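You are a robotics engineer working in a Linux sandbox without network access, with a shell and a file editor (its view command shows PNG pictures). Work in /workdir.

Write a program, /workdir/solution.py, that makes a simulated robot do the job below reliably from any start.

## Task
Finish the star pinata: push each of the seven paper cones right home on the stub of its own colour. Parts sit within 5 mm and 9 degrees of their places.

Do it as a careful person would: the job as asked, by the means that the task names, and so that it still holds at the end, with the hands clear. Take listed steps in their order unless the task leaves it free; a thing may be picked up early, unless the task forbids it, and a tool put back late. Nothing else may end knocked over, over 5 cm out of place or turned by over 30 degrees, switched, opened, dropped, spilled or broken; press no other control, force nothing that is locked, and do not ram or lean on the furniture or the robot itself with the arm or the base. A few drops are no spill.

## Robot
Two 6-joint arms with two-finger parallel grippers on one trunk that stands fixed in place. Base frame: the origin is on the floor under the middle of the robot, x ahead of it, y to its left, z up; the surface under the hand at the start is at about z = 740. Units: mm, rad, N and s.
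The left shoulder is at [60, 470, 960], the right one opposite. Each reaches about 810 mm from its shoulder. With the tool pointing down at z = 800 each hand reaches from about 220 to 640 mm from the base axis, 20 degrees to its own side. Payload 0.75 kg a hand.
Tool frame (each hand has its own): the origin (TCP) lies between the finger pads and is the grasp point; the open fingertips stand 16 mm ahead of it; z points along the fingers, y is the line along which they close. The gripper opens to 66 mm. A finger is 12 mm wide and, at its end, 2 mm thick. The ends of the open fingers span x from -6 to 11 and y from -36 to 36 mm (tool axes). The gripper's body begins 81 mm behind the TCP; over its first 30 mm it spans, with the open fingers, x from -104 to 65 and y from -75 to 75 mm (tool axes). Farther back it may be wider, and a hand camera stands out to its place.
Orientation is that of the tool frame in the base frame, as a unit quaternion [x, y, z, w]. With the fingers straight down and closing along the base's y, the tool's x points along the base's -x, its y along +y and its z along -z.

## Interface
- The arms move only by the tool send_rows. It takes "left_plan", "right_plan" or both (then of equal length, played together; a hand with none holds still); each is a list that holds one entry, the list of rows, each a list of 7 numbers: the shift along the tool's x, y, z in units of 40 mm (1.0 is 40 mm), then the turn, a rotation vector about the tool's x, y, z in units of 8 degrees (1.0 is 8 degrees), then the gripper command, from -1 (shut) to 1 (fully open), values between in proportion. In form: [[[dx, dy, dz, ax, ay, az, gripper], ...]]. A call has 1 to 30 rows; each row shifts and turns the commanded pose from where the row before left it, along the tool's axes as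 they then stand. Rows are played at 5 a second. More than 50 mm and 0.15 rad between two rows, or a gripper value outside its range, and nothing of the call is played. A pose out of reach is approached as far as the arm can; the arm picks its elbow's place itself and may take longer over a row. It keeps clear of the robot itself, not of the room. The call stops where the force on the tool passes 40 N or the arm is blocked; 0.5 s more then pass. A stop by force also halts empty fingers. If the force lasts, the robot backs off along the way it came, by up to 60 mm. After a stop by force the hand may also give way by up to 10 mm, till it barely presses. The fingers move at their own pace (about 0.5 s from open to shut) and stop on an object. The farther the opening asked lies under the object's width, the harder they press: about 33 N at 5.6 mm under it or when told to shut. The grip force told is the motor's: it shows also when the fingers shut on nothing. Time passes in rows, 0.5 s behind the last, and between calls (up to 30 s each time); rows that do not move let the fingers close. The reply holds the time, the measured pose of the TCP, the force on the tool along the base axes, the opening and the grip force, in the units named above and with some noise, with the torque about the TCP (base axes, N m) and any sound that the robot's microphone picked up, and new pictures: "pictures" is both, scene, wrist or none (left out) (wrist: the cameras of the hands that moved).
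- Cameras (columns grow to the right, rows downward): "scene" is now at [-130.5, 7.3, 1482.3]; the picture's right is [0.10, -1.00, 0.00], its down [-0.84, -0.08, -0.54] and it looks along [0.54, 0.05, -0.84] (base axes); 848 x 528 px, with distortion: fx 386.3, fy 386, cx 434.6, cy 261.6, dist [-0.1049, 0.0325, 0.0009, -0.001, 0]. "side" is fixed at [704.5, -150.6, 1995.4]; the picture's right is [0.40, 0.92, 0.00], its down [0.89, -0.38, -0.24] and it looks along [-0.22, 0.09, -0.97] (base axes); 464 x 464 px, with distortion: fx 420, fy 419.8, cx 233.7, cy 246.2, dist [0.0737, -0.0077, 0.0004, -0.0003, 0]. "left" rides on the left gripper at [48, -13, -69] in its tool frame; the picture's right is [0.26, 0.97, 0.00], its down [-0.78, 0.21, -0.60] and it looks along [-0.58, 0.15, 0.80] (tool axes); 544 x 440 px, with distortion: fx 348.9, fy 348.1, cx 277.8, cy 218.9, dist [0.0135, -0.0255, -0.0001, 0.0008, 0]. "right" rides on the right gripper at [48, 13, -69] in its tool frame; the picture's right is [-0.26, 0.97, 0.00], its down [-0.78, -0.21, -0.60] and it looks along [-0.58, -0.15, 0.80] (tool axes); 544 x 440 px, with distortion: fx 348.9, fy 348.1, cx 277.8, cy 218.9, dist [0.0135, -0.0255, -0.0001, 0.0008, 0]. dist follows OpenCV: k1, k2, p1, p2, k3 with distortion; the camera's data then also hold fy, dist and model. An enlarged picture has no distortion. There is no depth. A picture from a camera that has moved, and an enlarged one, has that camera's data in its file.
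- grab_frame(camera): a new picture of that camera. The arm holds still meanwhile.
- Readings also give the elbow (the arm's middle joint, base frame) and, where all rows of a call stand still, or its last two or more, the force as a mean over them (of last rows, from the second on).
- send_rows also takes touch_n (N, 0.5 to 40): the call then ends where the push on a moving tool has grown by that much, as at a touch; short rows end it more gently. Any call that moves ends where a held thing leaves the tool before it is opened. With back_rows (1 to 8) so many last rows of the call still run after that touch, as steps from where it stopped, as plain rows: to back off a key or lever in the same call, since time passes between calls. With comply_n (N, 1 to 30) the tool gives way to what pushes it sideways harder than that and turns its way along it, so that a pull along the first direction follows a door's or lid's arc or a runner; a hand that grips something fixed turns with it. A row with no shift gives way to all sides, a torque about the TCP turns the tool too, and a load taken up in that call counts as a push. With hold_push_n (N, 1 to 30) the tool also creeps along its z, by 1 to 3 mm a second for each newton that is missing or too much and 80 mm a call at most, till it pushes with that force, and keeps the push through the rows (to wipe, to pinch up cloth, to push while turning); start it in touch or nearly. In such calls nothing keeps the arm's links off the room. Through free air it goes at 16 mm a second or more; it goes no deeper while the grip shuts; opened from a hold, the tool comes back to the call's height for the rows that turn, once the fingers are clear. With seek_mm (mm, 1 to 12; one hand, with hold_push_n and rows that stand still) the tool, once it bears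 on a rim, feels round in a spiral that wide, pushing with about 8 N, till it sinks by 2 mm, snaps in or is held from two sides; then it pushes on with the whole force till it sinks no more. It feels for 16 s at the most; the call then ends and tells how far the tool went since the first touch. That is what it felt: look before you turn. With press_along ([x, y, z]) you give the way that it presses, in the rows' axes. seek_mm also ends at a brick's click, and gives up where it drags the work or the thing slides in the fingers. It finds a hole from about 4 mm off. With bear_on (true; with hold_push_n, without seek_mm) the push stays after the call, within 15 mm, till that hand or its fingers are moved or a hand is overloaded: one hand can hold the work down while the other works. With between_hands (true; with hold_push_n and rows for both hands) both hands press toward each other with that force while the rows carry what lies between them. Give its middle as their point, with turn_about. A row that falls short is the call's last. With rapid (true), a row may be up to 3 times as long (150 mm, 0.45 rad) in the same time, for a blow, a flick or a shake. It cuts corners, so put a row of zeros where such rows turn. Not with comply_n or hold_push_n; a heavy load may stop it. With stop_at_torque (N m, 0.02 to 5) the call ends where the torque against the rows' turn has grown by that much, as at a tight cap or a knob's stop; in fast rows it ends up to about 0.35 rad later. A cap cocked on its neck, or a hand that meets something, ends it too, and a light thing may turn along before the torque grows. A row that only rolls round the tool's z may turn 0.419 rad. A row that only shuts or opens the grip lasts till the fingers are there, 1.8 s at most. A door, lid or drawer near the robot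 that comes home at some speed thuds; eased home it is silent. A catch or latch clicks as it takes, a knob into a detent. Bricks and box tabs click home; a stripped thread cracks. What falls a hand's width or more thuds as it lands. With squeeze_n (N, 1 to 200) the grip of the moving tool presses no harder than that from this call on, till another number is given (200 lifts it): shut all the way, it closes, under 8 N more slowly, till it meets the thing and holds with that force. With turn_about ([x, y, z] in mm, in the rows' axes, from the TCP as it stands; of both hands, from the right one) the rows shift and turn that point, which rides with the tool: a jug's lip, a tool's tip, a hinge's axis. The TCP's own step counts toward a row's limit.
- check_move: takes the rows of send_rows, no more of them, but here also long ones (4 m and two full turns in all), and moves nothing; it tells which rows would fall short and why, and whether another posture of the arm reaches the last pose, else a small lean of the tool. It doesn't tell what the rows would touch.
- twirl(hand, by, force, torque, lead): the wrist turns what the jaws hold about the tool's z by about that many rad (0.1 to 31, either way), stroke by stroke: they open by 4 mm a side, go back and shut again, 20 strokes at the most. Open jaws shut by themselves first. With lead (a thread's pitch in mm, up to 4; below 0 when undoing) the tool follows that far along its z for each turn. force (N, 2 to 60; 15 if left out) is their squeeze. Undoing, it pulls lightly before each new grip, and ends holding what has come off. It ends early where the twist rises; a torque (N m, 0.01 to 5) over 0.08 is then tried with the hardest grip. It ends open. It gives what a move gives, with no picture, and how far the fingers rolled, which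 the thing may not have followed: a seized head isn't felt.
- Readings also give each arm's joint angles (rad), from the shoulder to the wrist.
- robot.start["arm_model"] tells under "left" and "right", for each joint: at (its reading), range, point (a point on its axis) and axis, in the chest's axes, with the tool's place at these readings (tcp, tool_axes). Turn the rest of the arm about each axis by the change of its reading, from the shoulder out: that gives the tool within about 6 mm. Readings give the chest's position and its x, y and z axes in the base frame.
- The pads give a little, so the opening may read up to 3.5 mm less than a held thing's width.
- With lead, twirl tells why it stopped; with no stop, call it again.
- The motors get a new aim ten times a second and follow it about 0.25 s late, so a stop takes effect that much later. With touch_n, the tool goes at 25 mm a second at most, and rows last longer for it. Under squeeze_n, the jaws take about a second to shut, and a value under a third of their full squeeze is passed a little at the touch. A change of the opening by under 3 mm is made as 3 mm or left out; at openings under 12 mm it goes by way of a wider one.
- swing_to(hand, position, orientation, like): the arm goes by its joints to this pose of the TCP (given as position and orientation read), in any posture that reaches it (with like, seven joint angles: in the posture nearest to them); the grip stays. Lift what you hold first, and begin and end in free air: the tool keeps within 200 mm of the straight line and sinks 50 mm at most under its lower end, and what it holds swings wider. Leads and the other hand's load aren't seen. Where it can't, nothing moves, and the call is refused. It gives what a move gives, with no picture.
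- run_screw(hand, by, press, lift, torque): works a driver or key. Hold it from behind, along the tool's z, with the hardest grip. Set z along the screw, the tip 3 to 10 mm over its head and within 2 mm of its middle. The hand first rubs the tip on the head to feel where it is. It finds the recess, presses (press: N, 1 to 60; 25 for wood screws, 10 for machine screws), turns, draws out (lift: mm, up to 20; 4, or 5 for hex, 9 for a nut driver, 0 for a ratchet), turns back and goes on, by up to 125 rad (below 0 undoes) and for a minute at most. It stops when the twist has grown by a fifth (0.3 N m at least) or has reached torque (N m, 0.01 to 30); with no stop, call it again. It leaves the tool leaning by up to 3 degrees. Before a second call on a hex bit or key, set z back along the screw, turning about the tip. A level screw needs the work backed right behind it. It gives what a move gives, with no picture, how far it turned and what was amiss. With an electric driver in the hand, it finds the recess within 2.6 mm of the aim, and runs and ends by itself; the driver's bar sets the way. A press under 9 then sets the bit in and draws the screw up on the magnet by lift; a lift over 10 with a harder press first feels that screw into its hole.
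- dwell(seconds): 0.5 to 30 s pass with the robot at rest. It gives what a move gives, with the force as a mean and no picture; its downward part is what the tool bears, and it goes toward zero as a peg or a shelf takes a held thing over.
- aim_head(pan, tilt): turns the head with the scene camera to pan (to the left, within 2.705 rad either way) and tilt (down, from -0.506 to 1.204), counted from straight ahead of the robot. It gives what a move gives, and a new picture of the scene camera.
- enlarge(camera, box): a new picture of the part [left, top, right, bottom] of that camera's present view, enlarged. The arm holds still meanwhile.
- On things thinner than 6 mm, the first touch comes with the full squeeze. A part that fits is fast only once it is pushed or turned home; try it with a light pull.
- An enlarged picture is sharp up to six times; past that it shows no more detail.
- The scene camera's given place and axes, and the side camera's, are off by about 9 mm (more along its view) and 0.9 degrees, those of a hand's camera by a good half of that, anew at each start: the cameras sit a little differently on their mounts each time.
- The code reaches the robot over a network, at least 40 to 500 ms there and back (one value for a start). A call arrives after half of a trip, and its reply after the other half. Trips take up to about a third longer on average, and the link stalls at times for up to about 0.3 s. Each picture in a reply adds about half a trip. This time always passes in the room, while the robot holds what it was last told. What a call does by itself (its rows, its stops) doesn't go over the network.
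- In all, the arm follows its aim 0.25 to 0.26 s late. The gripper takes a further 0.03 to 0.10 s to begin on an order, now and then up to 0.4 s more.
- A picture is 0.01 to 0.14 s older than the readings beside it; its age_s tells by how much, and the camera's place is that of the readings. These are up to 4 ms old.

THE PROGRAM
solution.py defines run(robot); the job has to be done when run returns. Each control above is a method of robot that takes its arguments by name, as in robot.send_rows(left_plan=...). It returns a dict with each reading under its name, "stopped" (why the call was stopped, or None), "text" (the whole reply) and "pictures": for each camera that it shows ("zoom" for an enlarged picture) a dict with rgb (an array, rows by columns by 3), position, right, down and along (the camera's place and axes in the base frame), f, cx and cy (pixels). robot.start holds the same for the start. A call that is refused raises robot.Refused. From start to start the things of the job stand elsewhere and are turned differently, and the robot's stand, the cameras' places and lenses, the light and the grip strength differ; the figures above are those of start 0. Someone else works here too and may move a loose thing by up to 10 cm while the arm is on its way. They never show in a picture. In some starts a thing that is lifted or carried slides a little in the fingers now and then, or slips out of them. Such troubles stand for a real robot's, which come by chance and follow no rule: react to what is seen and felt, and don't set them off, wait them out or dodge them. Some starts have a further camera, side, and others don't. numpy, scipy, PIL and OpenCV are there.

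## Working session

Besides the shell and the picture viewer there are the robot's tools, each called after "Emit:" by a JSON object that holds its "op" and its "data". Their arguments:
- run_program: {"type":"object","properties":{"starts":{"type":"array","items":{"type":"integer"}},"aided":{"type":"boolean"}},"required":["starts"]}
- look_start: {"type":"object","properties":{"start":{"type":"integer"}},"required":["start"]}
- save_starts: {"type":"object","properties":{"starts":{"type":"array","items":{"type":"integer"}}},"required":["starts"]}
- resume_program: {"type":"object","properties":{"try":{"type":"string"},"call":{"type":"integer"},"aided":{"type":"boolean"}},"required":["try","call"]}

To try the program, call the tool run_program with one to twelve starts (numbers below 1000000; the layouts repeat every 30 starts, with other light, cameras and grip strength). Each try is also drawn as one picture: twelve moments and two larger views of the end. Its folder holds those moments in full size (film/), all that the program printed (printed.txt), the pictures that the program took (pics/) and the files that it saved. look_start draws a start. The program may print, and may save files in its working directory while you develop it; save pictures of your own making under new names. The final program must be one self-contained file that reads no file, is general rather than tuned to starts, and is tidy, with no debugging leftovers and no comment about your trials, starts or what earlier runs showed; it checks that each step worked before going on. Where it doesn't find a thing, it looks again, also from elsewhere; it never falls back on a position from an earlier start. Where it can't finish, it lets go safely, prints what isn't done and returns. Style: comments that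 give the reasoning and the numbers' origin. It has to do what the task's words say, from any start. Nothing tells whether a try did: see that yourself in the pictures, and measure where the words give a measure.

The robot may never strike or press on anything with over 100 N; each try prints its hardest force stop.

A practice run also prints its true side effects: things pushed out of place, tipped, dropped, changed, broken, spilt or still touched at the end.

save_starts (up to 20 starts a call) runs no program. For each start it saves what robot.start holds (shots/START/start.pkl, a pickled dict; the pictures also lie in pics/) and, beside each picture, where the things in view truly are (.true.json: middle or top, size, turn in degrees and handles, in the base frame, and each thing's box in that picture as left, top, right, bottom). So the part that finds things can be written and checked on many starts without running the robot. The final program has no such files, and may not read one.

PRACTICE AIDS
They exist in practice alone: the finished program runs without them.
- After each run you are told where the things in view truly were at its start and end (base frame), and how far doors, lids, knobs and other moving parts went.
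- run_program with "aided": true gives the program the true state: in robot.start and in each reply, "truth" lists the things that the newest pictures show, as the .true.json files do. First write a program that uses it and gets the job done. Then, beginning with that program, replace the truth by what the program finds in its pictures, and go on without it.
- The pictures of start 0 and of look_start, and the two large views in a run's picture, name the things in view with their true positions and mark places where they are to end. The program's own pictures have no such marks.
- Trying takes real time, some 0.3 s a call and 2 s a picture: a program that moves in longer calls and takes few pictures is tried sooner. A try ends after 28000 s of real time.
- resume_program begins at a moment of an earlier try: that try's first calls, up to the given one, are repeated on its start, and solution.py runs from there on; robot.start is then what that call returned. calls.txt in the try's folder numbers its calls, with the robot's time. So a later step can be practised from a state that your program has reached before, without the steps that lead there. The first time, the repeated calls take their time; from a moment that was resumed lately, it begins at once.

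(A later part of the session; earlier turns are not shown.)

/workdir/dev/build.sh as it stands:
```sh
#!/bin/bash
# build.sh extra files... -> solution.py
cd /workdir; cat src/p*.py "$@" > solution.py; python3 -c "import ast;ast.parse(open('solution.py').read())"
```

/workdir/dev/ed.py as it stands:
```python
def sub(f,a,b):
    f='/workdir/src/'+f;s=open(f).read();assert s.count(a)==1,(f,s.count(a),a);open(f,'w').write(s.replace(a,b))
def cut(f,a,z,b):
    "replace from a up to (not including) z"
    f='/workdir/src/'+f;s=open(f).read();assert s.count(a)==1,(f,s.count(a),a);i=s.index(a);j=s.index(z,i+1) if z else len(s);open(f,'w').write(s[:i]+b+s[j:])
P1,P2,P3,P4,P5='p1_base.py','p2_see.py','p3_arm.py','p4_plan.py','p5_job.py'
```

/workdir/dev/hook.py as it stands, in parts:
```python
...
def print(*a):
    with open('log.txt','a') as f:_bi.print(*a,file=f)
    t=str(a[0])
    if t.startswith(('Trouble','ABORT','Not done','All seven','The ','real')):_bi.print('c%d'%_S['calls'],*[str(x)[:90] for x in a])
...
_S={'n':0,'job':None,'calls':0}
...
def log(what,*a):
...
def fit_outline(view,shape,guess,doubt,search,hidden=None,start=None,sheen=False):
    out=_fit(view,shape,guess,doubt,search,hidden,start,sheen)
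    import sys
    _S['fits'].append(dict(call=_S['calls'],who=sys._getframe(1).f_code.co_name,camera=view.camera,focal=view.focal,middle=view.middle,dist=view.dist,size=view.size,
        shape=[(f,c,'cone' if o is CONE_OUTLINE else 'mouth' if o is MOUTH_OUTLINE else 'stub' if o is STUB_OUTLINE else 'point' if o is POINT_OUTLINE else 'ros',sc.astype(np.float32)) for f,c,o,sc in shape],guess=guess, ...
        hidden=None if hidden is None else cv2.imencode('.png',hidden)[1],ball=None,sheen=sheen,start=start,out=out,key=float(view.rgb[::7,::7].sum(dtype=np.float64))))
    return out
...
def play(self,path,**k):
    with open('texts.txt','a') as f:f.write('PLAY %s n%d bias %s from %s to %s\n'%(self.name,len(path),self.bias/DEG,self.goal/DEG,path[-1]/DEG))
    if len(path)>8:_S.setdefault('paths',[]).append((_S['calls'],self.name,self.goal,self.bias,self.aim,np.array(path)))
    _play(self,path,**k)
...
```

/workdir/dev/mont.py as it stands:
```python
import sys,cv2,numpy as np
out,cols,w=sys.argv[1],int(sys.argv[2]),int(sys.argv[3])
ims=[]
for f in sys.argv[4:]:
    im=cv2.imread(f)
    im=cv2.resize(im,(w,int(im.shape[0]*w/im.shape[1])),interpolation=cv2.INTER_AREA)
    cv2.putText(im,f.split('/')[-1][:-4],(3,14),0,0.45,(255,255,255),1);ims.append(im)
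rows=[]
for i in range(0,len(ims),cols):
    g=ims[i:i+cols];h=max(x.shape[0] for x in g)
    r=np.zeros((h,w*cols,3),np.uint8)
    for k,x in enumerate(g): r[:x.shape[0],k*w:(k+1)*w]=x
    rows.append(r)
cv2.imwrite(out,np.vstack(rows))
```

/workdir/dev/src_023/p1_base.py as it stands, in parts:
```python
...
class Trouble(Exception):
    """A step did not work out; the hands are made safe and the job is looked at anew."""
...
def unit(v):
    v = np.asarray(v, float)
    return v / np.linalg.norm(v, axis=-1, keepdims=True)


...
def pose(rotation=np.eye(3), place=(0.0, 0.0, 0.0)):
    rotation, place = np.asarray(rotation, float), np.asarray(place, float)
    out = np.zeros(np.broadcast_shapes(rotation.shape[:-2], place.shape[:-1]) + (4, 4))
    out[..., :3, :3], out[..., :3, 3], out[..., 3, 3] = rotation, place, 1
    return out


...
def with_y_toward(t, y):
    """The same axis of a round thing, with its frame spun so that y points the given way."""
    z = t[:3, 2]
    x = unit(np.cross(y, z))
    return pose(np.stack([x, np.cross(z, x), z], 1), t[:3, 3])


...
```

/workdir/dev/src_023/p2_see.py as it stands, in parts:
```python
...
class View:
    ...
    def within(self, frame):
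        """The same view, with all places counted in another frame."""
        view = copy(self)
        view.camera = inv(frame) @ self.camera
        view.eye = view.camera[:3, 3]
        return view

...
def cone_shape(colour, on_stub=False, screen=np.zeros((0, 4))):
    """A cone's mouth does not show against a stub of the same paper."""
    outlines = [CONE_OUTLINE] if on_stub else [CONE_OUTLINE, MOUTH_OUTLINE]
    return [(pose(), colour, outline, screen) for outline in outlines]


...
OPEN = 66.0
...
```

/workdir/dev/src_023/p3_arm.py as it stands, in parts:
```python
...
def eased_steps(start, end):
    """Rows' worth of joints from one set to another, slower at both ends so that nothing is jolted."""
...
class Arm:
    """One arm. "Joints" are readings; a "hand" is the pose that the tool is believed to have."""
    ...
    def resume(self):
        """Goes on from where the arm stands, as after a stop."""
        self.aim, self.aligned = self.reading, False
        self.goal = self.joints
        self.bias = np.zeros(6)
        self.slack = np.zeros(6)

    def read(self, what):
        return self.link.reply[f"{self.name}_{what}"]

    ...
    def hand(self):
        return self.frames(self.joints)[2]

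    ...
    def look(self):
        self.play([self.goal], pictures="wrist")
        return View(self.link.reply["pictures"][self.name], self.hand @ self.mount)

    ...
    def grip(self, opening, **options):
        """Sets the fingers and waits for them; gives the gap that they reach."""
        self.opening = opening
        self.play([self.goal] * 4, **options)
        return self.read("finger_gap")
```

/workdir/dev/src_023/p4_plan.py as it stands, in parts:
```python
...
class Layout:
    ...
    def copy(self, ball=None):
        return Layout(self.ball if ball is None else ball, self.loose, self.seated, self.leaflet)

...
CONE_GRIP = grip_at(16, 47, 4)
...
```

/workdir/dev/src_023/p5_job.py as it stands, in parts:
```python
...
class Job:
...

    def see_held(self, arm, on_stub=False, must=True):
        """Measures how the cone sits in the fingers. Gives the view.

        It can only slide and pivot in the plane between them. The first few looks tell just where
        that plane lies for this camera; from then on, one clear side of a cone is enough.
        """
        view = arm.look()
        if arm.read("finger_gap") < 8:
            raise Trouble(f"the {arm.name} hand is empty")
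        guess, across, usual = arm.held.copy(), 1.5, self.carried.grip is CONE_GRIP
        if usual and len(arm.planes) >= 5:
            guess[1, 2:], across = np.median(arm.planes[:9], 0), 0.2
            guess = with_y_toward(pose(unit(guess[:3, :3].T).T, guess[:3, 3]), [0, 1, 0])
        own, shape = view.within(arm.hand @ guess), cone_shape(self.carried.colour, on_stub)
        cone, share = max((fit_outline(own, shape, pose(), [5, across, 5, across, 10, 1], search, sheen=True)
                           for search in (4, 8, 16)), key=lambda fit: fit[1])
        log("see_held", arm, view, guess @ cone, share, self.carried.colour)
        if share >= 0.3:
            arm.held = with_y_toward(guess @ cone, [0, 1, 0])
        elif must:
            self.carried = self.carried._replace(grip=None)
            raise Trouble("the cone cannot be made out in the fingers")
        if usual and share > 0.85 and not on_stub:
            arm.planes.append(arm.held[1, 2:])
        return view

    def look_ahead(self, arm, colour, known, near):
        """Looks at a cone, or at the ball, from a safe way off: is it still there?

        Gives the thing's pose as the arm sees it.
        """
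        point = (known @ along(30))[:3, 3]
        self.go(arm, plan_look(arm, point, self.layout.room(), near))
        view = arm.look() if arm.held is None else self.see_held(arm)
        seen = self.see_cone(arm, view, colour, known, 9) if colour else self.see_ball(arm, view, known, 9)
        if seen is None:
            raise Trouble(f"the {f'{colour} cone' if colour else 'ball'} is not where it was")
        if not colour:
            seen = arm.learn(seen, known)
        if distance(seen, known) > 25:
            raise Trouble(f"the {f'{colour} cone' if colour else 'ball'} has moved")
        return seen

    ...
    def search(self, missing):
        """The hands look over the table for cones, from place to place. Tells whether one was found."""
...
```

View /workdir/runs/023_start19/film.png

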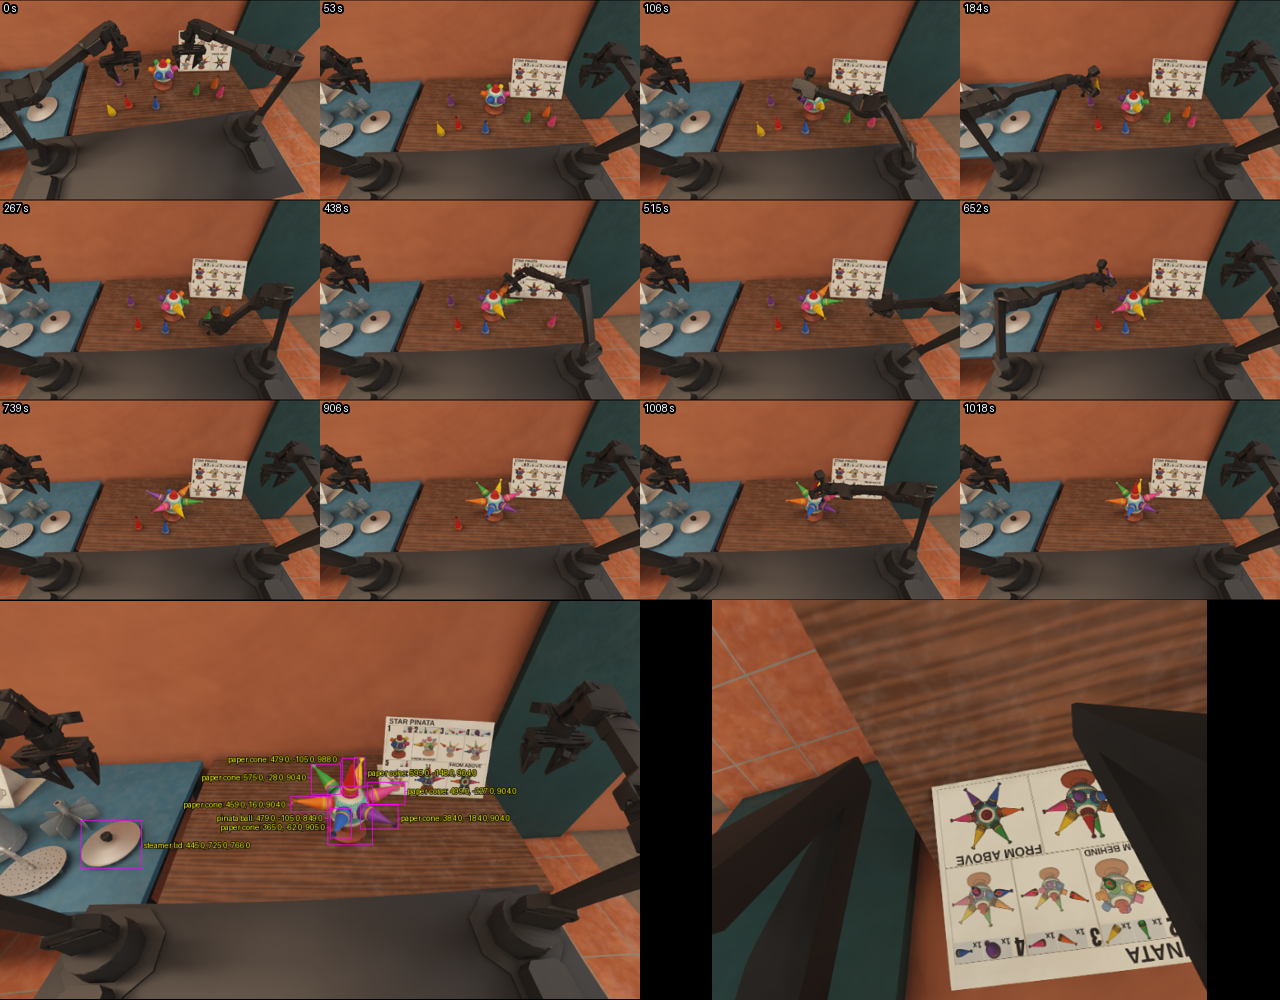

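```bash
cd /workdir; python3 - <<'E'
import re
for s,a,b in ((16,415,432),(18,249,265)):
    for l in open(f'runs/023_start{s}/texts.txt'):
        if l[0]=='P':last=l
        elif a<=int(l.split()[0][1:])<=b and 'n12' in last:
            n=last.split()[1]
            print(s,l.split()[0],last[5:].strip()[:200].split('from')[0],last.split(' to ')[1].strip(),[round(float(x)*57.3,1) for x in re.search(n+r'_joint angles: \[(.*?)\]',l)[1].split(',')])
E
grep -B12 -A3 -E "push \w+ \[ *\S+ +\S+ +7\.8\]" runs/023_*/log.txt | grep -E "push|SURVEY|true ball|plan" | cut -c1-260 | tail -30
```

```text
16 c418 left n12 bias [ 0.1 -0.4 -1.3  0.1  0.1  0.1]  [ -58.9   40.1   67.2   16.3   35.2 -137.7] [58.9, 40.4, 0.0, 67.4, -16.4, 35.2, 137.8]
16 c419 left n12 bias [ 0.1 -0.5 -1.4  0.   0.1  0.3]  [ -58.9   40.1   67.2   16.3   35.2 -137.7] [59.1, 40.3, 0.0, 67.1, -17.0, 35.1, 138.4]
16 c420 left n12 bias [ 0.2 -0.7 -1.4 -0.6  0.1  0.9]  [ -58.9   40.1   67.2   16.3   35.2 -137.7] [58.8, 40.3, 0.0, 67.0, -16.2, 35.4, 137.5]
16 c421 left n12 bias [ 0.2 -0.8 -1.2 -0.5 -0.   0.8]  [ -58.9   40.1   67.2   16.3   35.2 -137.7] [58.9, 40.2, 0.0, 67.2, -16.3, 35.4, 137.3]
16 c422 left n12 bias [ 0.2 -1.  -1.2 -0.5 -0.3  0.6]  [ -58.9   40.1   67.2   16.3   35.2 -137.7] [58.8, 40.2, 0.0, 67.4, -16.0, 34.9, 137.4]
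16 c424 left n12 bias [ 0.1 -1.  -1.3 -0.3 -0.1  0.4]  [ -59.2   40.9   65.7   16.3   36.1 -137.7] [59.2, 40.5, 0.0, 66.0, -16.5, 35.7, 138.3]
16 c426 left n12 bias [ 0.1 -1.  -1.3 -0.3 -0.1  0.4]  [ -59.3   41.4   65.6   16.7   35.6 -138.2] [59.1, 40.9, 0.0, 65.5, -17.1, 35.4, 138.5]
16 c428 left n12 bias [ 0.1 -1.  -1.3 -0.3 -0.1  0.4]  [ -59.3   41.5   65.7   16.7   35.1 -138.5] [59.2, 41.0, 0.0, 65.8, -17.1, 35.1, 138.7]
16 c430 left n12 bias [ 0.1 -1.  -1.3 -0.3 -0.1  0.4]  [ -59.    41.8   65.4   15.8   34.7 -137. ] [58.9, 41.4, 0.0, 65.4, -15.9, 34.7, 137.2]
16 c432 left n12 bias [ 0.1 -1.  -1.3 -0.3 -0.1  0.4]  [ -58.9   42.3   64.9   15.6   34.6 -136.5] [58.8, 41.9, 0.0, 64.7, -15.3, 34.8, 136.3]
18 c250 right n12 bias [-0.1 -2.4  0.6  0.3 -0.6 -0.6]  [27.6 51.8 49.2 46.2 68.4 17.9] [27.7, 51.6, 0.0, 49.5, 46.3, 68.0, 17.6]
18 c252 right n12 bias [-0.1 -2.4  0.6  0.3 -0.6 -0.6]  [27.9 51.3 50.6 46.4 67.6 17.5] [27.9, 50.8, 0.0, 51.1, 46.5, 67.0, 16.9]
18 c254 right n12 bias [-0.1 -2.4  0.6  0.3 -0.6 -0.6]  [28.1 51.  51.3 46.7 67.2 17.2] [28.1, 50.6, 0.0, 51.5, 46.3, 67.1, 17.3]
18 c256 right n12 bias [-0.1 -2.4  0.6  0.3 -0.6 -0.6]  [28.3 50.8 52.  46.8 66.6 16.9] [28.3, 50.4, 0.0, 52.5, 46.8, 66.4, 16.8]
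18 c258 right n12 bias [-0.1 -2.4  0.6  0.3 -0.6 -0.6]  [28.5 50.4 53.  47.  66.  16.7] [28.3, 49.8, 0.0, 53.6, 46.7, 65.3, 16.5]
18 c260 right n12 bias [-0.1 -2.4  0.6  0.3 -0.6 -0.6]  [28.5 50.8 52.3 46.9 66.6 16.8] [28.0, 50.2, 0.0, 51.8, 46.7, 66.7, 16.9]
18 c262 right n12 bias [-0.1 -2.4  0.6  0.3 -0.6 -0.6]  [27.9 52.2 49.4 46.8 68.8 17.5] [27.9, 51.5, 0.0, 49.4, 46.8, 68.5, 17.1]
18 c264 right n12 bias [-0.1 -2.4  0.6  0.3 -0.6 -0.6]  [27.9 52.1 49.5 46.8 68.7 17.5] [27.9, 51.6, 0.0, 49.0, 46.8, 68.7, 17.4]
runs/023_start12/log.txt-c368 t738 push purple [0.6 0.2 6.9] [0.1 0.7] lag [-1.1  1.2 -0.6] trim [0.  0.2] true [1.4 1.6 6.4] 69
runs/023_start12/log.txt-c370 t742 push purple [ 0.7 -0.   1.6] [0.3 0.6] lag [-1.3  1.5 -0.7] trim [0.  0.2] true [0.4 1.8 1.4] 69
runs/023_start12/log.txt-c372 t747 push purple [ 1.2 -0.6  3.3] [-5.9  0.5] lag [-0.9  2.9 -3.2] trim [0.  0.2] true [ 0.  -0.2  0.4] 68
runs/023_start12/log.txt-c374 t751 push purple [-2.4 -0.3  6. ] [-6.5  2. ] lag [-0.   5.  -3.2] trim [1.7 0.2] true [ 1.3 -0.1  0.9] 68
runs/023_start12/log.txt:c376 t755 push purple [-7.9  0.1  7.8] [1.  2.7] lag [ 6.8  6.7 -3.7] trim [3.6 0.2] true [2.6 1.  1.4] 71
runs/023_start12/log.txt-c384 t768 SURVEY ball [346.7 -63.6] -30.4 loose bl(256,236) re(417,194) seated ye[0.5 0.6 2.6][1.9 0.4] gr[-0.1  0.6  2.3][4.7 0.8] or[0.1 0.2 2.9][ 4.4 -0.4] pi[ 0.5 -0.4  2.5][2. 0.] pu[ 0.1 -0.4  1.8][ 3.4 -0.3] missing [] leaf [ 75
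runs/023_start12/log.txt-    true ball [341. -55.] -30 ye [4.  1.6 2.3] 72 gr [3.9 1.  2. ] 72 or [4.  0.7 2.1] 72 pi [4.  0.7 2.1] 72 pu [3.  1.  2.4] 71
runs/023_start24/log.txt-c263 t445 push orange [ 0.8 -0.4 27. ] [0.2 0.1] lag [-1.8  1.1  1.2] trim [-0.9  0.7] true [ 2.   0.6 26.6] 70
runs/023_start24/log.txt-c265 t450 push orange [ 0.1 -0.2 23. ] [0.5 0.2] lag [-1.   1.2  0. ] trim [-0.9  0.7] true [ 1.6  0.9 22.9] 70
runs/023_start24/log.txt-c267 t454 push orange [ 0.5 -0.1 18.8] [-0.3 -0. ] lag [-1.2  1.1  0.3] trim [-0.9  0.7] true [ 1.9 -0.3 18.5] 70
runs/023_start24/log.txt-c269 t458 push orange [-0.8  0.1 14.4] [0.3 0. ] lag [-0.6  1.1 -1.6] trim [-0.9  0.7] true [ 1.5 -0.  14.8] 70
runs/023_start24/log.txt:c271 t462 push orange [ 0.6 -0.3  7.8] [-0.1 -0.1] lag [-1.4  1.5  0.3] trim [-0.9  0.7] true [2.8 0.9 7.4] 70
runs/023_start24/log.txt-c273 t466 push orange [0.2 0.6 2.7] [-0.  -0.1] lag [-1.1  0.8 -0.8] trim [-0.9  0.7] true [1.9 1.5 2.4] 70
```

```bash
cd /workdir; grep -E "^c3(6[0-9]|7[0-7]) " runs/023_start12/log.txt | grep -v " push " | cut -c1-150; python3 dev/mont.py /tmp/m.png 3 520 runs/023_start12/v368_held.jpg runs/023_start12/v370_held.jpg runs/023_start12/v372_held.jpg runs/023_start12/v374_held.jpg runs/023_start12/v376_held.jpg runs/023_start12/v376_ball.jpg
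```

```text
c360 t720 see_held purple 0.99 [-2.   0.5 -0.8] [ 0.4 -1.9  0. ] gap 42.0
c360 t720 see_ball 0.77 [-0.1 -0.   0.2] [ 0.  0. -0.]
c362 t725 see_held purple 0.99 [-1.9  0.5 -0.8] [ 0.4 -2.   0. ] gap 42.0
c362 t725 see_ball 0.77 [0.6 0.2 0.2] [ 0.1  0.  -0.1]
c364 t729 see_held purple 0.99 [-1.9  0.5 -0.8] [ 0.4 -2.   0. ] gap 42.0
c364 t729 see_ball 0.86 [ 0.2 -0.  -0.1] [-0.   0.  -0.1]
c366 t734 see_held purple 1.00 [-2.5  0.4 -0.7] [ 0.4 -2.4  0. ] gap 42.8
c366 t734 see_ball 1.00 [ 0.1  0.2 -0.3] [-0.   0.1 -0.1]
c368 t738 see_held purple 0.99 [-2.6  0.4 -0.7] [ 0.4 -2.3  0. ] gap 42.8
c368 t738 see_ball 0.98 [ 0.2  0.1 -0.1] [0.  0.1 0. ]
c370 t742 see_held purple 0.97 [-2.7  0.4 -0.7] [ 0.4 -2.2  0. ] gap 42.8
c370 t742 see_ball 1.00 [ 0.   0.1 -0.2] [0.1 0.1 0. ]
c372 t747 see_held purple 0.65 [-2.2  0.5  2.6] [ 0.5 -8.4  0.6] gap 42.8
c372 t747 see_ball 1.00 [ 0.3 -1.2  0. ] [ 0.2  0.  -0.3]
c374 t751 see_held purple 0.36 [-7.1  0.6  5.2] [  0.4 -15.5   0.6] gap 42.8
c374 t751 see_ball 1.00 [ 1.3 -2.3  0.2] [ 0.2 -0.1 -0.7]
c376 t755 see_held purple 0.30 [-12.9   0.6   4.3] [  0.4 -15.6   0.1] gap 42.1
c376 t755 see_ball 1.00 [ 1.2 -2.9 -0.4] [ 0.1 -0.  -0.6]
```

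View /tmp/m.png

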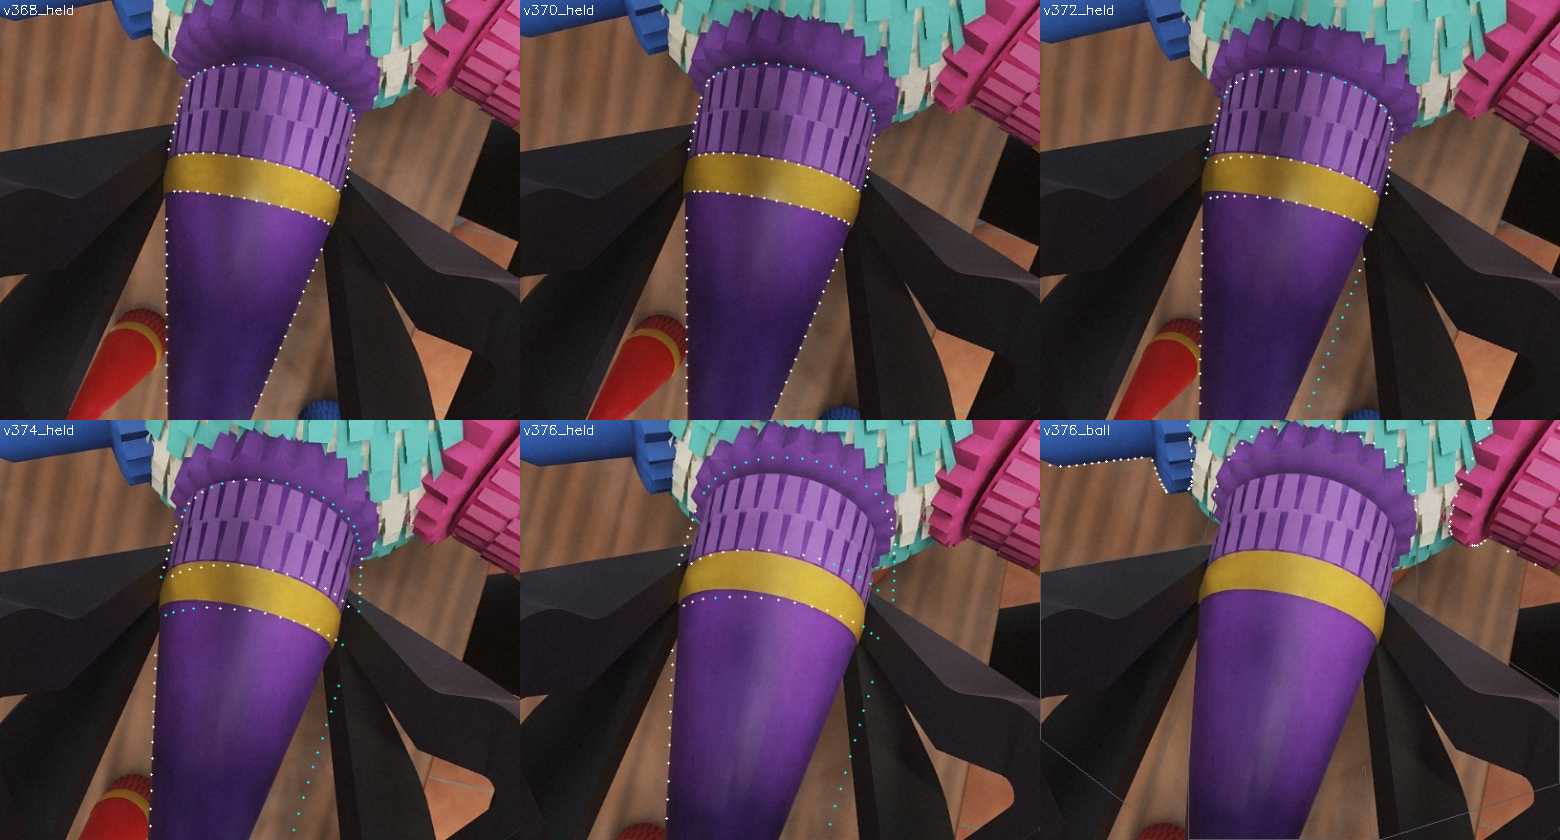

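```bash
cd /workdir; python3 - <<'E'
import re,glob,numpy as np
np.set_printoptions(precision=1,suppress=True,linewidth=200)
for f in sorted(glob.glob('runs/02[23]_*/log.txt')):
    out=[];last=None;prev=None;mv=[];low=[]
    for l in open(f):
        m=re.match(r'c(\d+) t\d+ see_held (\w+) (\S+) \[(.*?)\] \[(.*?)\]',l)
        if m:
            v=np.r_[np.array(m[4].split(),float),np.array(m[5].split(),float)]
            if float(m[3])<0.6:low.append((int(m[1]),m[2][:2],float(m[3])))
            if last is not None and not pushing and (np.abs(v-last)[[0,2]].max()>2 or abs(v-last)[4]>4):out.append((int(m[1]),m[2][:2],(v-last)[[0,2,4]]))
            last=v
        elif ' push ' in l:pushing=True
        elif ' plan ' in l:last=None;pushing=False
        elif 'SURVEY' in l:
            c={k:np.array([int(x),int(y)]) for k,x,y in re.findall(r'(\w\w)(?:L-?\d+)?\((-?\d+),(-?\d+)\)',l)}
            if prev:mv+=[(l.split()[0],k,c[k]-prev[k]) for k in c if k in prev and np.linalg.norm(c[k]-prev[k])>12]
            prev=c
    print(f.split('/')[1],'slides',out,'moved',mv,'low',low)
E
```

```text
022_start0 slides [(593, 're', array([ 0.6, -5.4, -2.3]))] moved [] low []
022_start10 slides [] moved [] low []
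022_start14 slides [] moved [] low [(122, 'ye', 0.58), (124, 'ye', 0.55), (126, 'ye', 0.56), (128, 'ye', 0.54)]
022_start17 slides [] moved [('c595', 're', array([ 11, -16])), ('c798', 're', array([-81, -65]))] low [(308, 'or', 0.59), (865, 'pu', 0.59), (897, 'pu', 0.56)]
022_start21 slides [] moved [] low []
022_start5 slides [(390, 'bl', array([-0.7, -0.3, -4.9]))] moved [] low []
022_start6 slides [(354, 'bl', array([-2.4,  0. ,  2. ]))] moved [] low [(418, 'bl', 0.21), (425, 'bl', 0.24)]
022_start9 slides [] moved [] low [(152, 'ye', 0.51), (154, 'ye', 0.56), (156, 'ye', 0.54), (158, 'ye', 0.56), (160, 'ye', 0.49), (162, 'ye', 0.55), (164, 'ye', 0.46), (166, 'ye', 0.49), (168, 'ye', 0.54), (170, 'ye', 0.54), (172, 'ye', 0.56), (180, 'ye', 0.59)]
023_start11 slides [(132, 'ye', array([-0.9, -0.2, -5.1])), (196, 'gr', array([ 0.4, -2.3, -3.3])), (246, 'or', array([-2.5,  0.2,  1.8])), (370, 'pu', array([-0.8, -0.4,  4.3]))] moved [] low []
023_start12 slides [(104, 'ye', array([-2.1,  0.6, -0.3])), (278, 'pi', array([ 2.1, -8.3, -1.6])), (401, 'bl', array([ 0.5, -4.9,  1.1]))] moved [] low [(374, 'pu', 0.36), (376, 'pu', 0.3)]
023_start13 slides [(398, 'bl', array([ 0.7, -4.9,  4. ]))] moved [] low [(217, 'or', 0.58)]
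023_start15 slides [(191, 'gr', array([-2.5,  0.3,  0.6])), (324, 'pi', array([-0.8,  0.3,  4.5])), (452, 'bl', array([ 0.8, -4.4, -2.9]))] moved [] low []
023_start16 slides [] moved [] low []
023_start18 slides [(403, 'pu', array([ 0.8, -1.1, -8.2]))] moved [] low []
023_start19 slides [] moved [] low [(474, 'bl', 0.59), (476, 'bl', 0.59), (484, 'bl', 0.57), (486, 'bl', 0.59), (488, 'bl', 0.56)]
023_start20 slides [] moved [] low [(412, 'pu', 0.57)]
023_start22 slides [(405, 'bl', array([-4.8,  0. ,  2.5]))] moved [] low []
023_start23 slides [] moved [] low []
023_start24 slides [(303, 'pi', array([-2.2,  0. ,  1.8]))] moved [] low []
023_start25 slides [(303, 'pu', array([ 0.6, -2.6, -2. ])), (412, 'bl', array([-2.6,  0.5,  0.7]))] moved [] low []
```

```bash
cd /workdir; python3 - <<'E'
exec(open('/workdir/dev/ed.py').read())
cut(P5,'    def see_held','    def look_ahead','''    def see_held(self, arm, on_stub=False, must=True):
        """Measures how the cone sits in the fingers. Gives the view.

        Unless it is forced, it only slides and pivots in the plane between them. The first few looks
        tell just where that plane lies for this camera; then one clear side of a cone is enough.
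        """
        view = arm.look()
        if arm.read("finger_gap") < 8:
            raise Trouble(f"the {arm.name} hand is empty")
        usual, shape = self.carried.grip is CONE_GRIP, cone_shape(self.carried.colour, on_stub)

        def fit(guess, across):
            own, doubt = view.within(arm.hand @ guess), [5, across, 5, across, 10, 1]
            cone, share = max((fit_outline(own, shape, pose(), doubt, search, sheen=True)
                               for search in (4, 8, 16)), key=lambda option: option[1])
            return with_y_toward(guess @ cone, [0, 1, 0]), share

        cone, share = None, 0
        if usual and len(arm.planes) >= 5:
            guess = arm.held.copy()
            guess[1, 2:] = np.median(arm.planes[:9], 0)
            cone, share = fit(with_y_toward(pose(unit(guess[:3, :3].T).T, guess[:3, 3]), [0, 1, 0]), 0.2)
        if share < 0.8:
            forced = fit(arm.held, 1.5)
            cone, share = forced if forced[1] > share + 0.15 else (cone, share)
        log("see_held", arm, view, arm.held if cone is None else cone, share, self.carried.colour)
        if share >= 0.3:
            arm.held = cone
        elif must:
            self.carried = self.carried._replace(grip=None)
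            raise Trouble("the cone cannot be made out in the fingers")
        if usual and share > 0.85 and not on_stub:
            arm.planes.append(arm.held[1, 2:])
        return view

''')
E
cat > dev/drop.py <<'E'

# dev only: lets a cone fall now and then, to practise the recovery
MAXT=14
_follow2=Arm.follow
_take=Job.take
def take(self,plan,colour):
    _S['takes']=_S.get('takes',0)+1
    if _S['takes']==1:_S['rng']=np.random.default_rng(int(abs(self.layout.ball[0,3])*100));_S['when']=set(_S['rng'].choice(np.arange(1,8),2,replace=False))
    _take(self,plan,colour)
    _S['drop']=_S['rng'].integers(1,3) if _S['takes'] in _S['when'] else 0
Job.take=take
def follow(self,corners):
    if self.held is not None and _S.get('drop'):
        _S['drop']-=1
        if not _S['drop']:
            path=[s for a,b in zip([self.goal,*corners],corners) for s in eased_steps(a,b)]
            n=int(len(path)*_S['rng'].uniform(0,1)**2)
            if n:self.play(path[:n])
            print('The cone is dropped at',(self.hand@self.held)[:3,3].round())
            self.grip(OPEN);self.grip(0);self.resume()
            raise Trouble('dropped')
    _follow2(self,corners)
Arm.follow=follow
E
dev/build.sh dev/hook.py dev/drop.py
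```

```text
(no output)
```

Emit:
{"op": "run_program", "data": {"starts": [27,28,29,31,32,33,34,37], "aided": true}}

```text
start 27: the program ran to its end; ended at 1221 s after 638 calls; force stops 0; side effects: none; picture: runs/024_start27/film.png
truly, at the start (base frame, mm): pinata ball middle [408.0, -135.0, 849.0], turned 155.0 degrees; paper cone middle [364.0, -469.0, 801.0], turned 83.0 degrees; paper cone middle [429.0, 248.0, 801.0], turned -83.0 degrees; paper cone middle [349.0, -377.0, 801.0], turned 6.0 degrees; paper cone middle [442.0, -408.0, 801.0], turned 165.0 degrees; paper cone middle [379.0, 169.0, 801.0], turned 39.0 degrees; paper cone middle [542.0, 130.0, 801.0], turned -159.0 degrees; paper cone middle [405.0, 79.0, 801.0], turned -150.0 degrees
truly, at the end (base frame, mm): pinata ball middle [553.0, -24.0, 849.0], turned 122.0 degrees; paper cone middle [487.0, 80.0, 904.0], turned 110.0 degrees; paper cone middle [429.0, -28.0, 904.0], turned -140.0 degrees; paper cone middle [495.0, -132.0, 905.0], turned 160.0 degrees; paper cone middle [617.0, -129.0, 904.0], turned 33.0 degrees; paper cone middle [676.0, -20.0, 904.0], turned 35.0 degrees; paper cone middle [610.0, 85.0, 904.0], turned -44.0 degrees; paper cone middle [552.0, -25.0, 988.0], turned -180.0 degrees; steamer lid middle [445.0, 725.0, 766.0], turned -90.0 degrees
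c165 The cone is dropped at [ 389. -133.  978.]
c167 Trouble: dropped.
c168 The green cone has slipped out.
c488 The cone is dropped at [ 391. -191.  930.]
c490 Trouble: dropped.
c491 The green cone has slipped out.
c638 All seven cones are home.
c638 real 1975 calls 638

start 28: the program ran to its end; ended at 1249 s after 562 calls; force stops 0; side effects: pinata purple is still touched; picture: runs/024_start28/film.png
truly, at the start (base frame, mm): pinata ball middle [402.0, -72.0, 849.0], turned -180.0 degrees; paper cone middle [408.0, -347.0, 801.0], turned -101.0 degrees; paper cone middle [359.0, 312.0, 801.0], turned 44.0 degrees; paper cone middle [548.0, -202.0, 801.0], turned -58.0 degrees; paper cone middle [558.0, -299.0, 801.0], turned 81.0 degrees; paper cone middle [266.0, 164.0, 801.0], turned -1.0 degrees; paper cone middle [440.0, 268.0, 801.0], turned 115.0 degrees; paper cone middle [580.0, 27.0, 801.0], turned -98.0 degrees
truly, at the end (base frame, mm): pinata ball middle [353.0, 5.0, 849.0], turned 106.0 degrees; paper cone middle [318.0, 122.0, 905.0], turned -107.0 degrees; paper cone middle [233.0, 33.0, 904.0], turned -70.0 degrees; paper cone middle [267.0, -84.0, 904.0], turned 163.0 degrees; paper cone middle [387.0, -114.0, 904.0], turned -6.0 degrees; paper cone middle [472.0, -24.0, 905.0], turned 74.0 degrees; paper cone middle [171.0, 151.0, 736.0], turned -172.0 degrees; paper cone middle [353.0, 4.0, 988.0], turned -112.0 degrees; steamer lid middle [445.0, 775.0, 766.0], turned -90.0 degrees
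c162 The cone is dropped at [ 562. -192.  894.]
c164 Trouble: dropped.
c166 The green cone has slipped out.
c366 The cone is dropped at [ 323.   65. 1076.]
c368 Trouble: dropped.
c369 The purple cone has slipped out.
c562 Not done: the purple cone(s).
c562 real 1819 calls 562

start 29: the program ran to its end; ended at 1178 s after 621 calls; force stops 0; side effects: none; picture: runs/024_start29/film.png
truly, at the start (base frame, mm): pinata ball middle [424.0, -21.0, 849.0], turned 89.0 degrees; paper cone middle [463.0, -355.0, 801.0], turned 102.0 degrees; paper cone middle [336.0, 254.0, 801.0], turned 171.0 degrees; paper cone middle [382.0, -339.0, 801.0], turned 30.0 degrees; paper cone middle [552.0, -380.0, 801.0], turned 57.0 degrees; paper cone middle [428.0, 188.0, 801.0], turned -44.0 degrees; paper cone middle [681.0, 228.0, 801.0], turned 170.0 degrees; paper cone middle [601.0, 60.0, 801.0], turned -38.0 degrees
truly, at the end (base frame, mm): pinata ball middle [402.0, -58.0, 849.0], turned -170.0 degrees; paper cone middle [281.0, -79.0, 904.0], turned -68.0 degrees; paper cone middle [361.0, -175.0, 904.0], turned 171.0 degrees; paper cone middle [481.0, -153.0, 904.0], turned 29.0 degrees; paper cone middle [524.0, -38.0, 904.0], turned 31.0 degrees; paper cone middle [444.0, 56.0, 905.0], turned 56.0 degrees; paper cone middle [323.0, 36.0, 904.0], turned -119.0 degrees; paper cone middle [402.0, -59.0, 988.0], turned -26.0 degrees; steamer lid middle [495.0, 725.0, 766.0], turned -90.0 degrees
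c304 The cone is dropped at [ 557. -292. 1018.]
c306 Trouble: dropped.
c307 The pink cone has slipped out.
c467 The cone is dropped at [449. 180. 905.]
c469 Trouble: dropped.
c471 The blue cone has slipped out.
c621 All seven cones are home.
c621 real 1776 calls 621

start 31: the program ran to its end; ended at 1406 s after 704 calls; force stops 0; side effects: none; picture: runs/024_start31/film.png
truly, at the start (base frame, mm): pinata ball middle [519.0, -100.0, 849.0], turned -47.0 degrees; paper cone middle [387.0, -416.0, 801.0], turned -34.0 degrees; paper cone middle [292.0, 442.0, 801.0], turned -55.0 degrees; paper cone middle [325.0, -230.0, 801.0], turned 15.0 degrees; paper cone middle [524.0, -324.0, 801.0], turned -82.0 degrees; paper cone middle [363.0, 244.0, 801.0], turned 112.0 degrees; paper cone middle [609.0, 397.0, 801.0], turned 49.0 degrees; paper cone middle [450.0, 310.0, 801.0], turned -113.0 degrees
truly, at the end (base frame, mm): pinata ball middle [405.0, 43.0, 849.0], turned 149.0 degrees; paper cone middle [298.0, 105.0, 904.0], turned 49.0 degrees; paper cone middle [297.0, -17.0, 904.0], turned -15.0 degrees; paper cone middle [404.0, -80.0, 904.0], turned 167.0 degrees; paper cone middle [511.0, -20.0, 904.0], turned 32.0 degrees; paper cone middle [513.0, 104.0, 904.0], turned 135.0 degrees; paper cone middle [406.0, 167.0, 904.0], turned 166.0 degrees; paper cone middle [405.0, 43.0, 988.0], turned -143.0 degrees
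c148 The cone is dropped at [295. -29. 986.]
c150 Trouble: dropped.
c152 The yellow cone has slipped out.
c504 The cone is dropped at [ 439. -123. 1058.]
c506 Trouble: dropped.
c507 The green cone has slipped out.
c526 Trouble: the right arm fell short: out of reach.
c545 Trouble: the right arm fell short: out of reach.
c557 Trouble: the right arm fell short: out of reach.
c704 All seven cones are home.
c704 real 2138 calls 704

start 32: the program ran to its end; ended at 1339 s after 640 calls; force stops 0; side effects: none; picture: runs/024_start32/film.png
truly, at the start (base frame, mm): pinata ball middle [504.0, 33.0, 849.0], turned 59.0 degrees; paper cone middle [476.0, -410.0, 801.0], turned 1.0 degrees; paper cone middle [572.0, 308.0, 801.0], turned 96.0 degrees; paper cone middle [322.0, -171.0, 801.0], turned 39.0 degrees; paper cone middle [575.0, -222.0, 801.0], turned 160.0 degrees; paper cone middle [389.0, 272.0, 801.0], turned -122.0 degrees; paper cone middle [703.0, 344.0, 801.0], turned -133.0 degrees; paper cone middle [460.0, 282.0, 801.0], turned -93.0 degrees
truly, at the end (base frame, mm): pinata ball middle [535.0, 105.0, 849.0], turned -105.0 degrees; paper cone middle [504.0, -13.0, 905.0], turned 174.0 degrees; paper cone middle [622.0, 17.0, 904.0], turned -153.0 degrees; paper cone middle [655.0, 135.0, 904.0], turned 14.0 degrees; paper cone middle [568.0, 224.0, 904.0], turned -168.0 degrees; paper cone middle [450.0, 191.0, 905.0], turned -19.0 degrees; paper cone middle [416.0, 73.0, 904.0], turned 71.0 degrees; paper cone middle [536.0, 104.0, 988.0], turned -59.0 degrees
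c311 The cone is dropped at [ 506. -205. 1067.]
c313 Trouble: dropped.
c314 The pink cone has slipped out.
c338 The cone is dropped at [320.  51. 950.]
c340 Trouble: dropped.
c341 The purple cone has slipped out.
c640 All seven cones are home.
c640 real 1940 calls 640

start 33: the program ran to its end; ended at 1188 s after 606 calls; force stops 0; side effects: none; picture: runs/024_start33/film.png
truly, at the start (base frame, mm): pinata ball middle [407.0, 12.0, 849.0], turned 63.0 degrees; paper cone middle [376.0, -346.0, 801.0], turned -89.0 degrees; paper cone middle [330.0, 452.0, 801.0], turned 9.0 degrees; paper cone middle [371.0, -235.0, 801.0], turned 174.0 degrees; paper cone middle [540.0, -192.0, 801.0], turned -136.0 degrees; paper cone middle [268.0, 273.0, 801.0], turned -39.0 degrees; paper cone middle [366.0, 300.0, 801.0], turned -163.0 degrees; paper cone middle [270.0, 190.0, 801.0], turned -144.0 degrees
truly, at the end (base frame, mm): pinata ball middle [399.0, 14.0, 849.0], turned -159.0 degrees; paper cone middle [285.0, -31.0, 904.0], turned 110.0 degrees; paper cone middle [381.0, -108.0, 904.0], turned 1.0 degrees; paper cone middle [496.0, -63.0, 904.0], turned -142.0 degrees; paper cone middle [514.0, 59.0, 904.0], turned 75.0 degrees; paper cone middle [418.0, 136.0, 904.0], turned -172.0 degrees; paper cone middle [303.0, 91.0, 904.0], turned 36.0 degrees; paper cone middle [400.0, 13.0, 988.0], turned -84.0 degrees; steamer lid middle [395.0, 825.0, 766.0], turned -90.0 degrees
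c218 The cone is dropped at [ 454.  -92. 1023.]
c220 Trouble: dropped.
c221 The orange cone has slipped out.
c360 The cone is dropped at [ 626.  294. 1050.]
c362 Trouble: dropped.
c363 The blue cone has slipped out.
c606 All seven cones are home.
c606 real 1852 calls 606

start 34: the program ran to its end; ended at 1195 s after 650 calls; force stops 0; side effects: pinata yellow on the floor; picture: runs/024_start34/film.png
truly, at the start (base frame, mm): pinata ball middle [448.0, -98.0, 849.0], turned -22.0 degrees; paper cone middle [548.0, -393.0, 801.0], turned -7.0 degrees; paper cone middle [483.0, 254.0, 801.0], turned 180.0 degrees; paper cone middle [358.0, -358.0, 801.0], turned -172.0 degrees; paper cone middle [664.0, -351.0, 801.0], turned -115.0 degrees; paper cone middle [463.0, 127.0, 801.0], turned -8.0 degrees; paper cone middle [594.0, 193.0, 801.0], turned -49.0 degrees; paper cone middle [599.0, 104.0, 801.0], turned 40.0 degrees
truly, at the end (base frame, mm): pinata ball middle [440.0, -80.0, 849.0], turned -180.0 degrees; paper cone middle [317.0, -80.0, 904.0], turned 87.0 degrees; paper cone middle [359.0, 142.0, 17.0], turned 36.0 degrees; paper cone middle [502.0, -186.0, 905.0], turned 50.0 degrees; paper cone middle [562.0, -80.0, 905.0], turned -99.0 degrees; paper cone middle [494.0, 120.0, 757.0], turned 84.0 degrees; paper cone middle [378.0, 26.0, 904.0], turned 46.0 degrees; paper cone middle [517.0, 244.0, 801.0], turned 100.0 degrees; steamer lid middle [545.0, 725.0, 766.0], turned -90.0 degrees
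c40 Trouble: the right hand does not find the ball.
c144 The cone is dropped at [ 365.    2. 1017.]
c146 Trouble: dropped.
c147 The yellow cone has slipped out.
c192 Trouble: the right arm fell short: out of reach.
c588 The cone is dropped at [ 420.   43. 1055.]
c590 Trouble: dropped.
c591 The blue cone has slipped out.
c650 Not done: the yellow, blue, red cone(s).
c650 real 1735 calls 650

start 37: the program ran to its end; ended at 1047 s after 561 calls; force stops 0; side effects: none; picture: runs/024_start37/film.png
truly, at the start (base frame, mm): pinata ball middle [389.0, -3.0, 849.0], turned -115.0 degrees; paper cone middle [506.0, -531.0, 801.0], turned 158.0 degrees; paper cone middle [390.0, 306.0, 801.0], turned 46.0 degrees; paper cone middle [365.0, -212.0, 801.0], turned 123.0 degrees; paper cone middle [530.0, -394.0, 801.0], turned -121.0 degrees; paper cone middle [311.0, 207.0, 801.0], turned -106.0 degrees; paper cone middle [516.0, 338.0, 801.0], turned -7.0 degrees; paper cone middle [471.0, 235.0, 801.0], turned 81.0 degrees
truly, at the end (base frame, mm): pinata ball middle [398.0, 6.0, 849.0], turned 151.0 degrees; paper cone middle [291.0, 67.0, 904.0], turned -114.0 degrees; paper cone middle [292.0, -57.0, 904.0], turned -84.0 degrees; paper cone middle [399.0, -117.0, 904.0], turned -114.0 degrees; paper cone middle [506.0, -54.0, 904.0], turned -111.0 degrees; paper cone middle [577.0, 25.0, 757.0], turned -44.0 degrees; paper cone middle [396.0, 129.0, 904.0], turned 115.0 degrees; paper cone middle [398.0, 6.0, 988.0], turned 94.0 degrees; steamer lid middle [495.0, 725.0, 766.0], turned -90.0 degrees
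c93 The cone is dropped at [ 544.  223. 1023.]
c95 Trouble: dropped.
c96 The yellow cone has slipped out.
c379 Trouble: the orange cone is not where it was.
c407 The cone is dropped at [490. 216. 980.]
c409 Trouble: dropped.
c410 The blue cone has slipped out.
c433 Trouble: the cone cannot be made out in the fingers.
c561 Not done: the orange, blue cone(s).
c561 real 1558 calls 561
```

```bash
cd /workdir; grep -vE " push |see_held|true ball|vantage|carry|errors" runs/024_start37/log.txt | sed -n '/^c3[3-9][0-9] /,$p' | cut -c1-330 | grep -vE "see_ball 0.[6-9]|see_ball 1"; grep "true ball" runs/024_start37/log.txt | tail -7| cut -c1-230
```

```text
c330 t590 see_cone purple 0.96 [ 0.3 -0.2 -0. ] [-0.2 -0.3 -0. ]
c370 t675 ball 0.7730337078651686
c373 t675 SURVEY ball [396.6   8.9] -28.7 loose ye(531,228) bl(310,211) re(469,238) seated gr[-0.1  0.5  2. ][5.  0.6] pi[ 0.4 -0.7  3.2][0.2 1. ] pu[ 0.3 -0.2  0.6][ 1.2 -0.9] missing ['orange'] leaf [ 821. -500.]
c377 t684 plan orange right 16 [ 32.5  55.6  57.4 -38.1  75.4 -70.6]
c379 t688 see_cone orange 0.00 [0. 0. 0.] [0. 0. 0.]
Trouble: the orange cone is not where it was.
c383 t696 ball 0.7713004484304933
c386 t696 SURVEY ball [396.7   8.9] -28.7 loose ye(531,228) bl(310,211) re(469,238) seated gr[-0.1  0.5  2. ][5.  0.6] pi[ 0.4 -0.7  3.3][0.2 1.1] pu[ 0.3 -0.2  0.6][ 1.1 -0.9] missing ['orange'] leaf [ 821. -500.]
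c393 t710 plan blue left 24 [-15.9  21.2 146.2  74.8 -42.3 -18.4]
c396 t722 see_cone blue 0.96 [ 0.2 -2.  -0.7] [ 0.8 -0.1  0. ]
c400 t727 see_cone blue 0.91 [0.3 1.  1. ] [-0.8  0.  -0. ]
c402 t730 see_cone blue 0.85 [ 0.3 -0.3 -0.1] [ 0.  -0.1  0. ]
The cone is dropped at [490. 216. 980.]
c408 heard: thud
Trouble: dropped.
The blue cone has slipped out.
c414 t758 ball 0.7690582959641256
c416 t758 SURVEY ball [396.7   8.9] -28.7 loose yeL58(548,257) re(469,238) seated gr[-0.1  0.5  2. ][5.  0.6] pi[ 0.4 -0.7  3.3][0.2 1.1] pu[ 0.3 -0.2  0.6][ 1.2 -0.9] missing ['orange', 'blue'] leaf [ 821. -500.]
c417 t758 plan yellow left 7 [ -5.   67.6  33.9 -37.5  98.4 -63.9]
c419 t768 see_cone yellow 0.92 [-1.6  2.2 -1.1] [ 0.1 -0.   0.5]
c425 t775 see_cone yellow 0.97 [-1.7 -2.5  2.7] [ 0.5 -0.4 -0.4]
c427 t777 see_cone yellow 0.98 [-0.1  0.5  0.3] [-0.  0.  0.]
Trouble: the cone cannot be made out in the fingers.
c436 t792 ball 0.7713004484304933
c437 t792 SURVEY ball [396.7   8.9] -28.7 loose re(469,238) seated gr[-0.1  0.5  2. ][5.  0.6] pi[ 0.5 -0.7  3.2][0.3 1. ] pu[ 0.3 -0.2  0.6][ 1.2 -0.9] missing ['orange', 'blue'] leaf [ 821. -500.]
c451 t829 ball 0.7713004484304933
c454 t829 SURVEY ball [396.7   8.9] -28.7 loose yeL126(610,283) re(469,238) seated gr[-0.1  0.5  2. ][5.  0.6] pi[ 0.4 -0.7  3.3][0.2 1. ] pu[ 0.3 -0.2  0.6][ 1.1 -0.9] missing ['orange', 'blue'] leaf [ 821. -500.]
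c455 t829 plan yellow left 18 [ -4.5  36.6  96.7 -64.1  34.7 -82.1]
c457 t837 see_cone yellow 0.98 [0.6 1.  1.3] [ 0.1  0.1 -0.1]
c461 t844 see_cone yellow 0.97 [-2.8 -2.3  0.2] [ 0.5  0.3 -0.2]
c463 t847 see_cone yellow 0.97 [-0.2  0.2  0.4] [0.  0.  0.1]
c509 t942 ball 0.7838541666666666
c510 t942 SURVEY ball [396.    9.4] -29.2 loose re(469,238) seated ye[0.2 0.4 1.9][-1.3 -0.8] gr[-0.2  0.7  2.1][5.  0.5] pi[ 0.3 -0.8  3.1][0.8 1.2] pu[ 0.3 -0.2  0.9][ 2.2 -0.6] missing ['orange', 'blue'] leaf [ 821. -500.]
c511 t942 plan red left 26 [-15.6  25.9 132.3  52.2 -30.6 -25.7]
c514 t954 see_cone red 0.98 [ 2.1 -1.  -0.3] [ 0.6  0.5 -0. ]
c518 t958 see_cone red 0.99 [-0.3  0.6  0.6] [-0.6 -0.5  0. ]
c520 t960 see_cone red 0.96 [-0.4  0.1  0.6] [-0.2 -0.3  0. ]
c560 t1045 ball 0.805921052631579
c560 t1045 SURVEY ball [395.9   9.8] -29.2 loose  seated ye[-0.1  0.9  2.1][ 1.7 -0.9] gr[-0.1  0.6  1.9][4.8 1. ] pi[ 0.3 -0.8  3.2][0.8 1.3] pu[ 0.2 -0.2  1.8][ 4.1 -0.8] re[0.8 0.  2.9][-1.7 -1.1] missing ['orange', 'blue'] leaf [ 821. -500.]
Not done: the orange, blue cone(s).
real 1558 calls 561
    true ball [398.   5.] -29 gr [3.9 0.9 2. ] 72 pi [ 2.8 -0.6  2.1] 71 pu [ 1.3 -0.1  0.9] 68
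    true ball [398.   5.] -29 gr [3.9 0.9 2. ] 72 pi [ 2.8 -0.6  2.1] 71 pu [ 1.3 -0.1  0.9] 68
    true ball [398.   5.] -29 gr [3.9 0.9 2. ] 72 pi [ 2.8 -0.6  2.1] 71 pu [ 1.3 -0.1  0.9] 68
    true ball [398.   5.] -29 gr [3.9 0.9 2. ] 72 pi [ 2.8 -0.6  2.1] 71 pu [ 1.3 -0.1  0.9] 68
    true ball [398.   5.] -29 gr [3.9 0.9 2. ] 72 pi [ 2.8 -0.6  2.1] 71 pu [ 1.3 -0.1  0.9] 68
    true ball [398.   6.] -29 ye [ 1.3 -0.4  1. ] 68 gr [ 4.3 -1.2  2.9] 72 pi [ 3.8 -0.6  1.7] 72 pu [ 1.3 -0.1  0.9] 69
    true ball [398.   6.] -29 ye [ 4.  -0.6  2.3] 72 gr [ 3.9 -1.1  2. ] 72 pi [ 3.9 -1.5  2.1] 72 pu [ 3.9 -0.1  2. ] 72 re [0.  0.  0.4] 0
```

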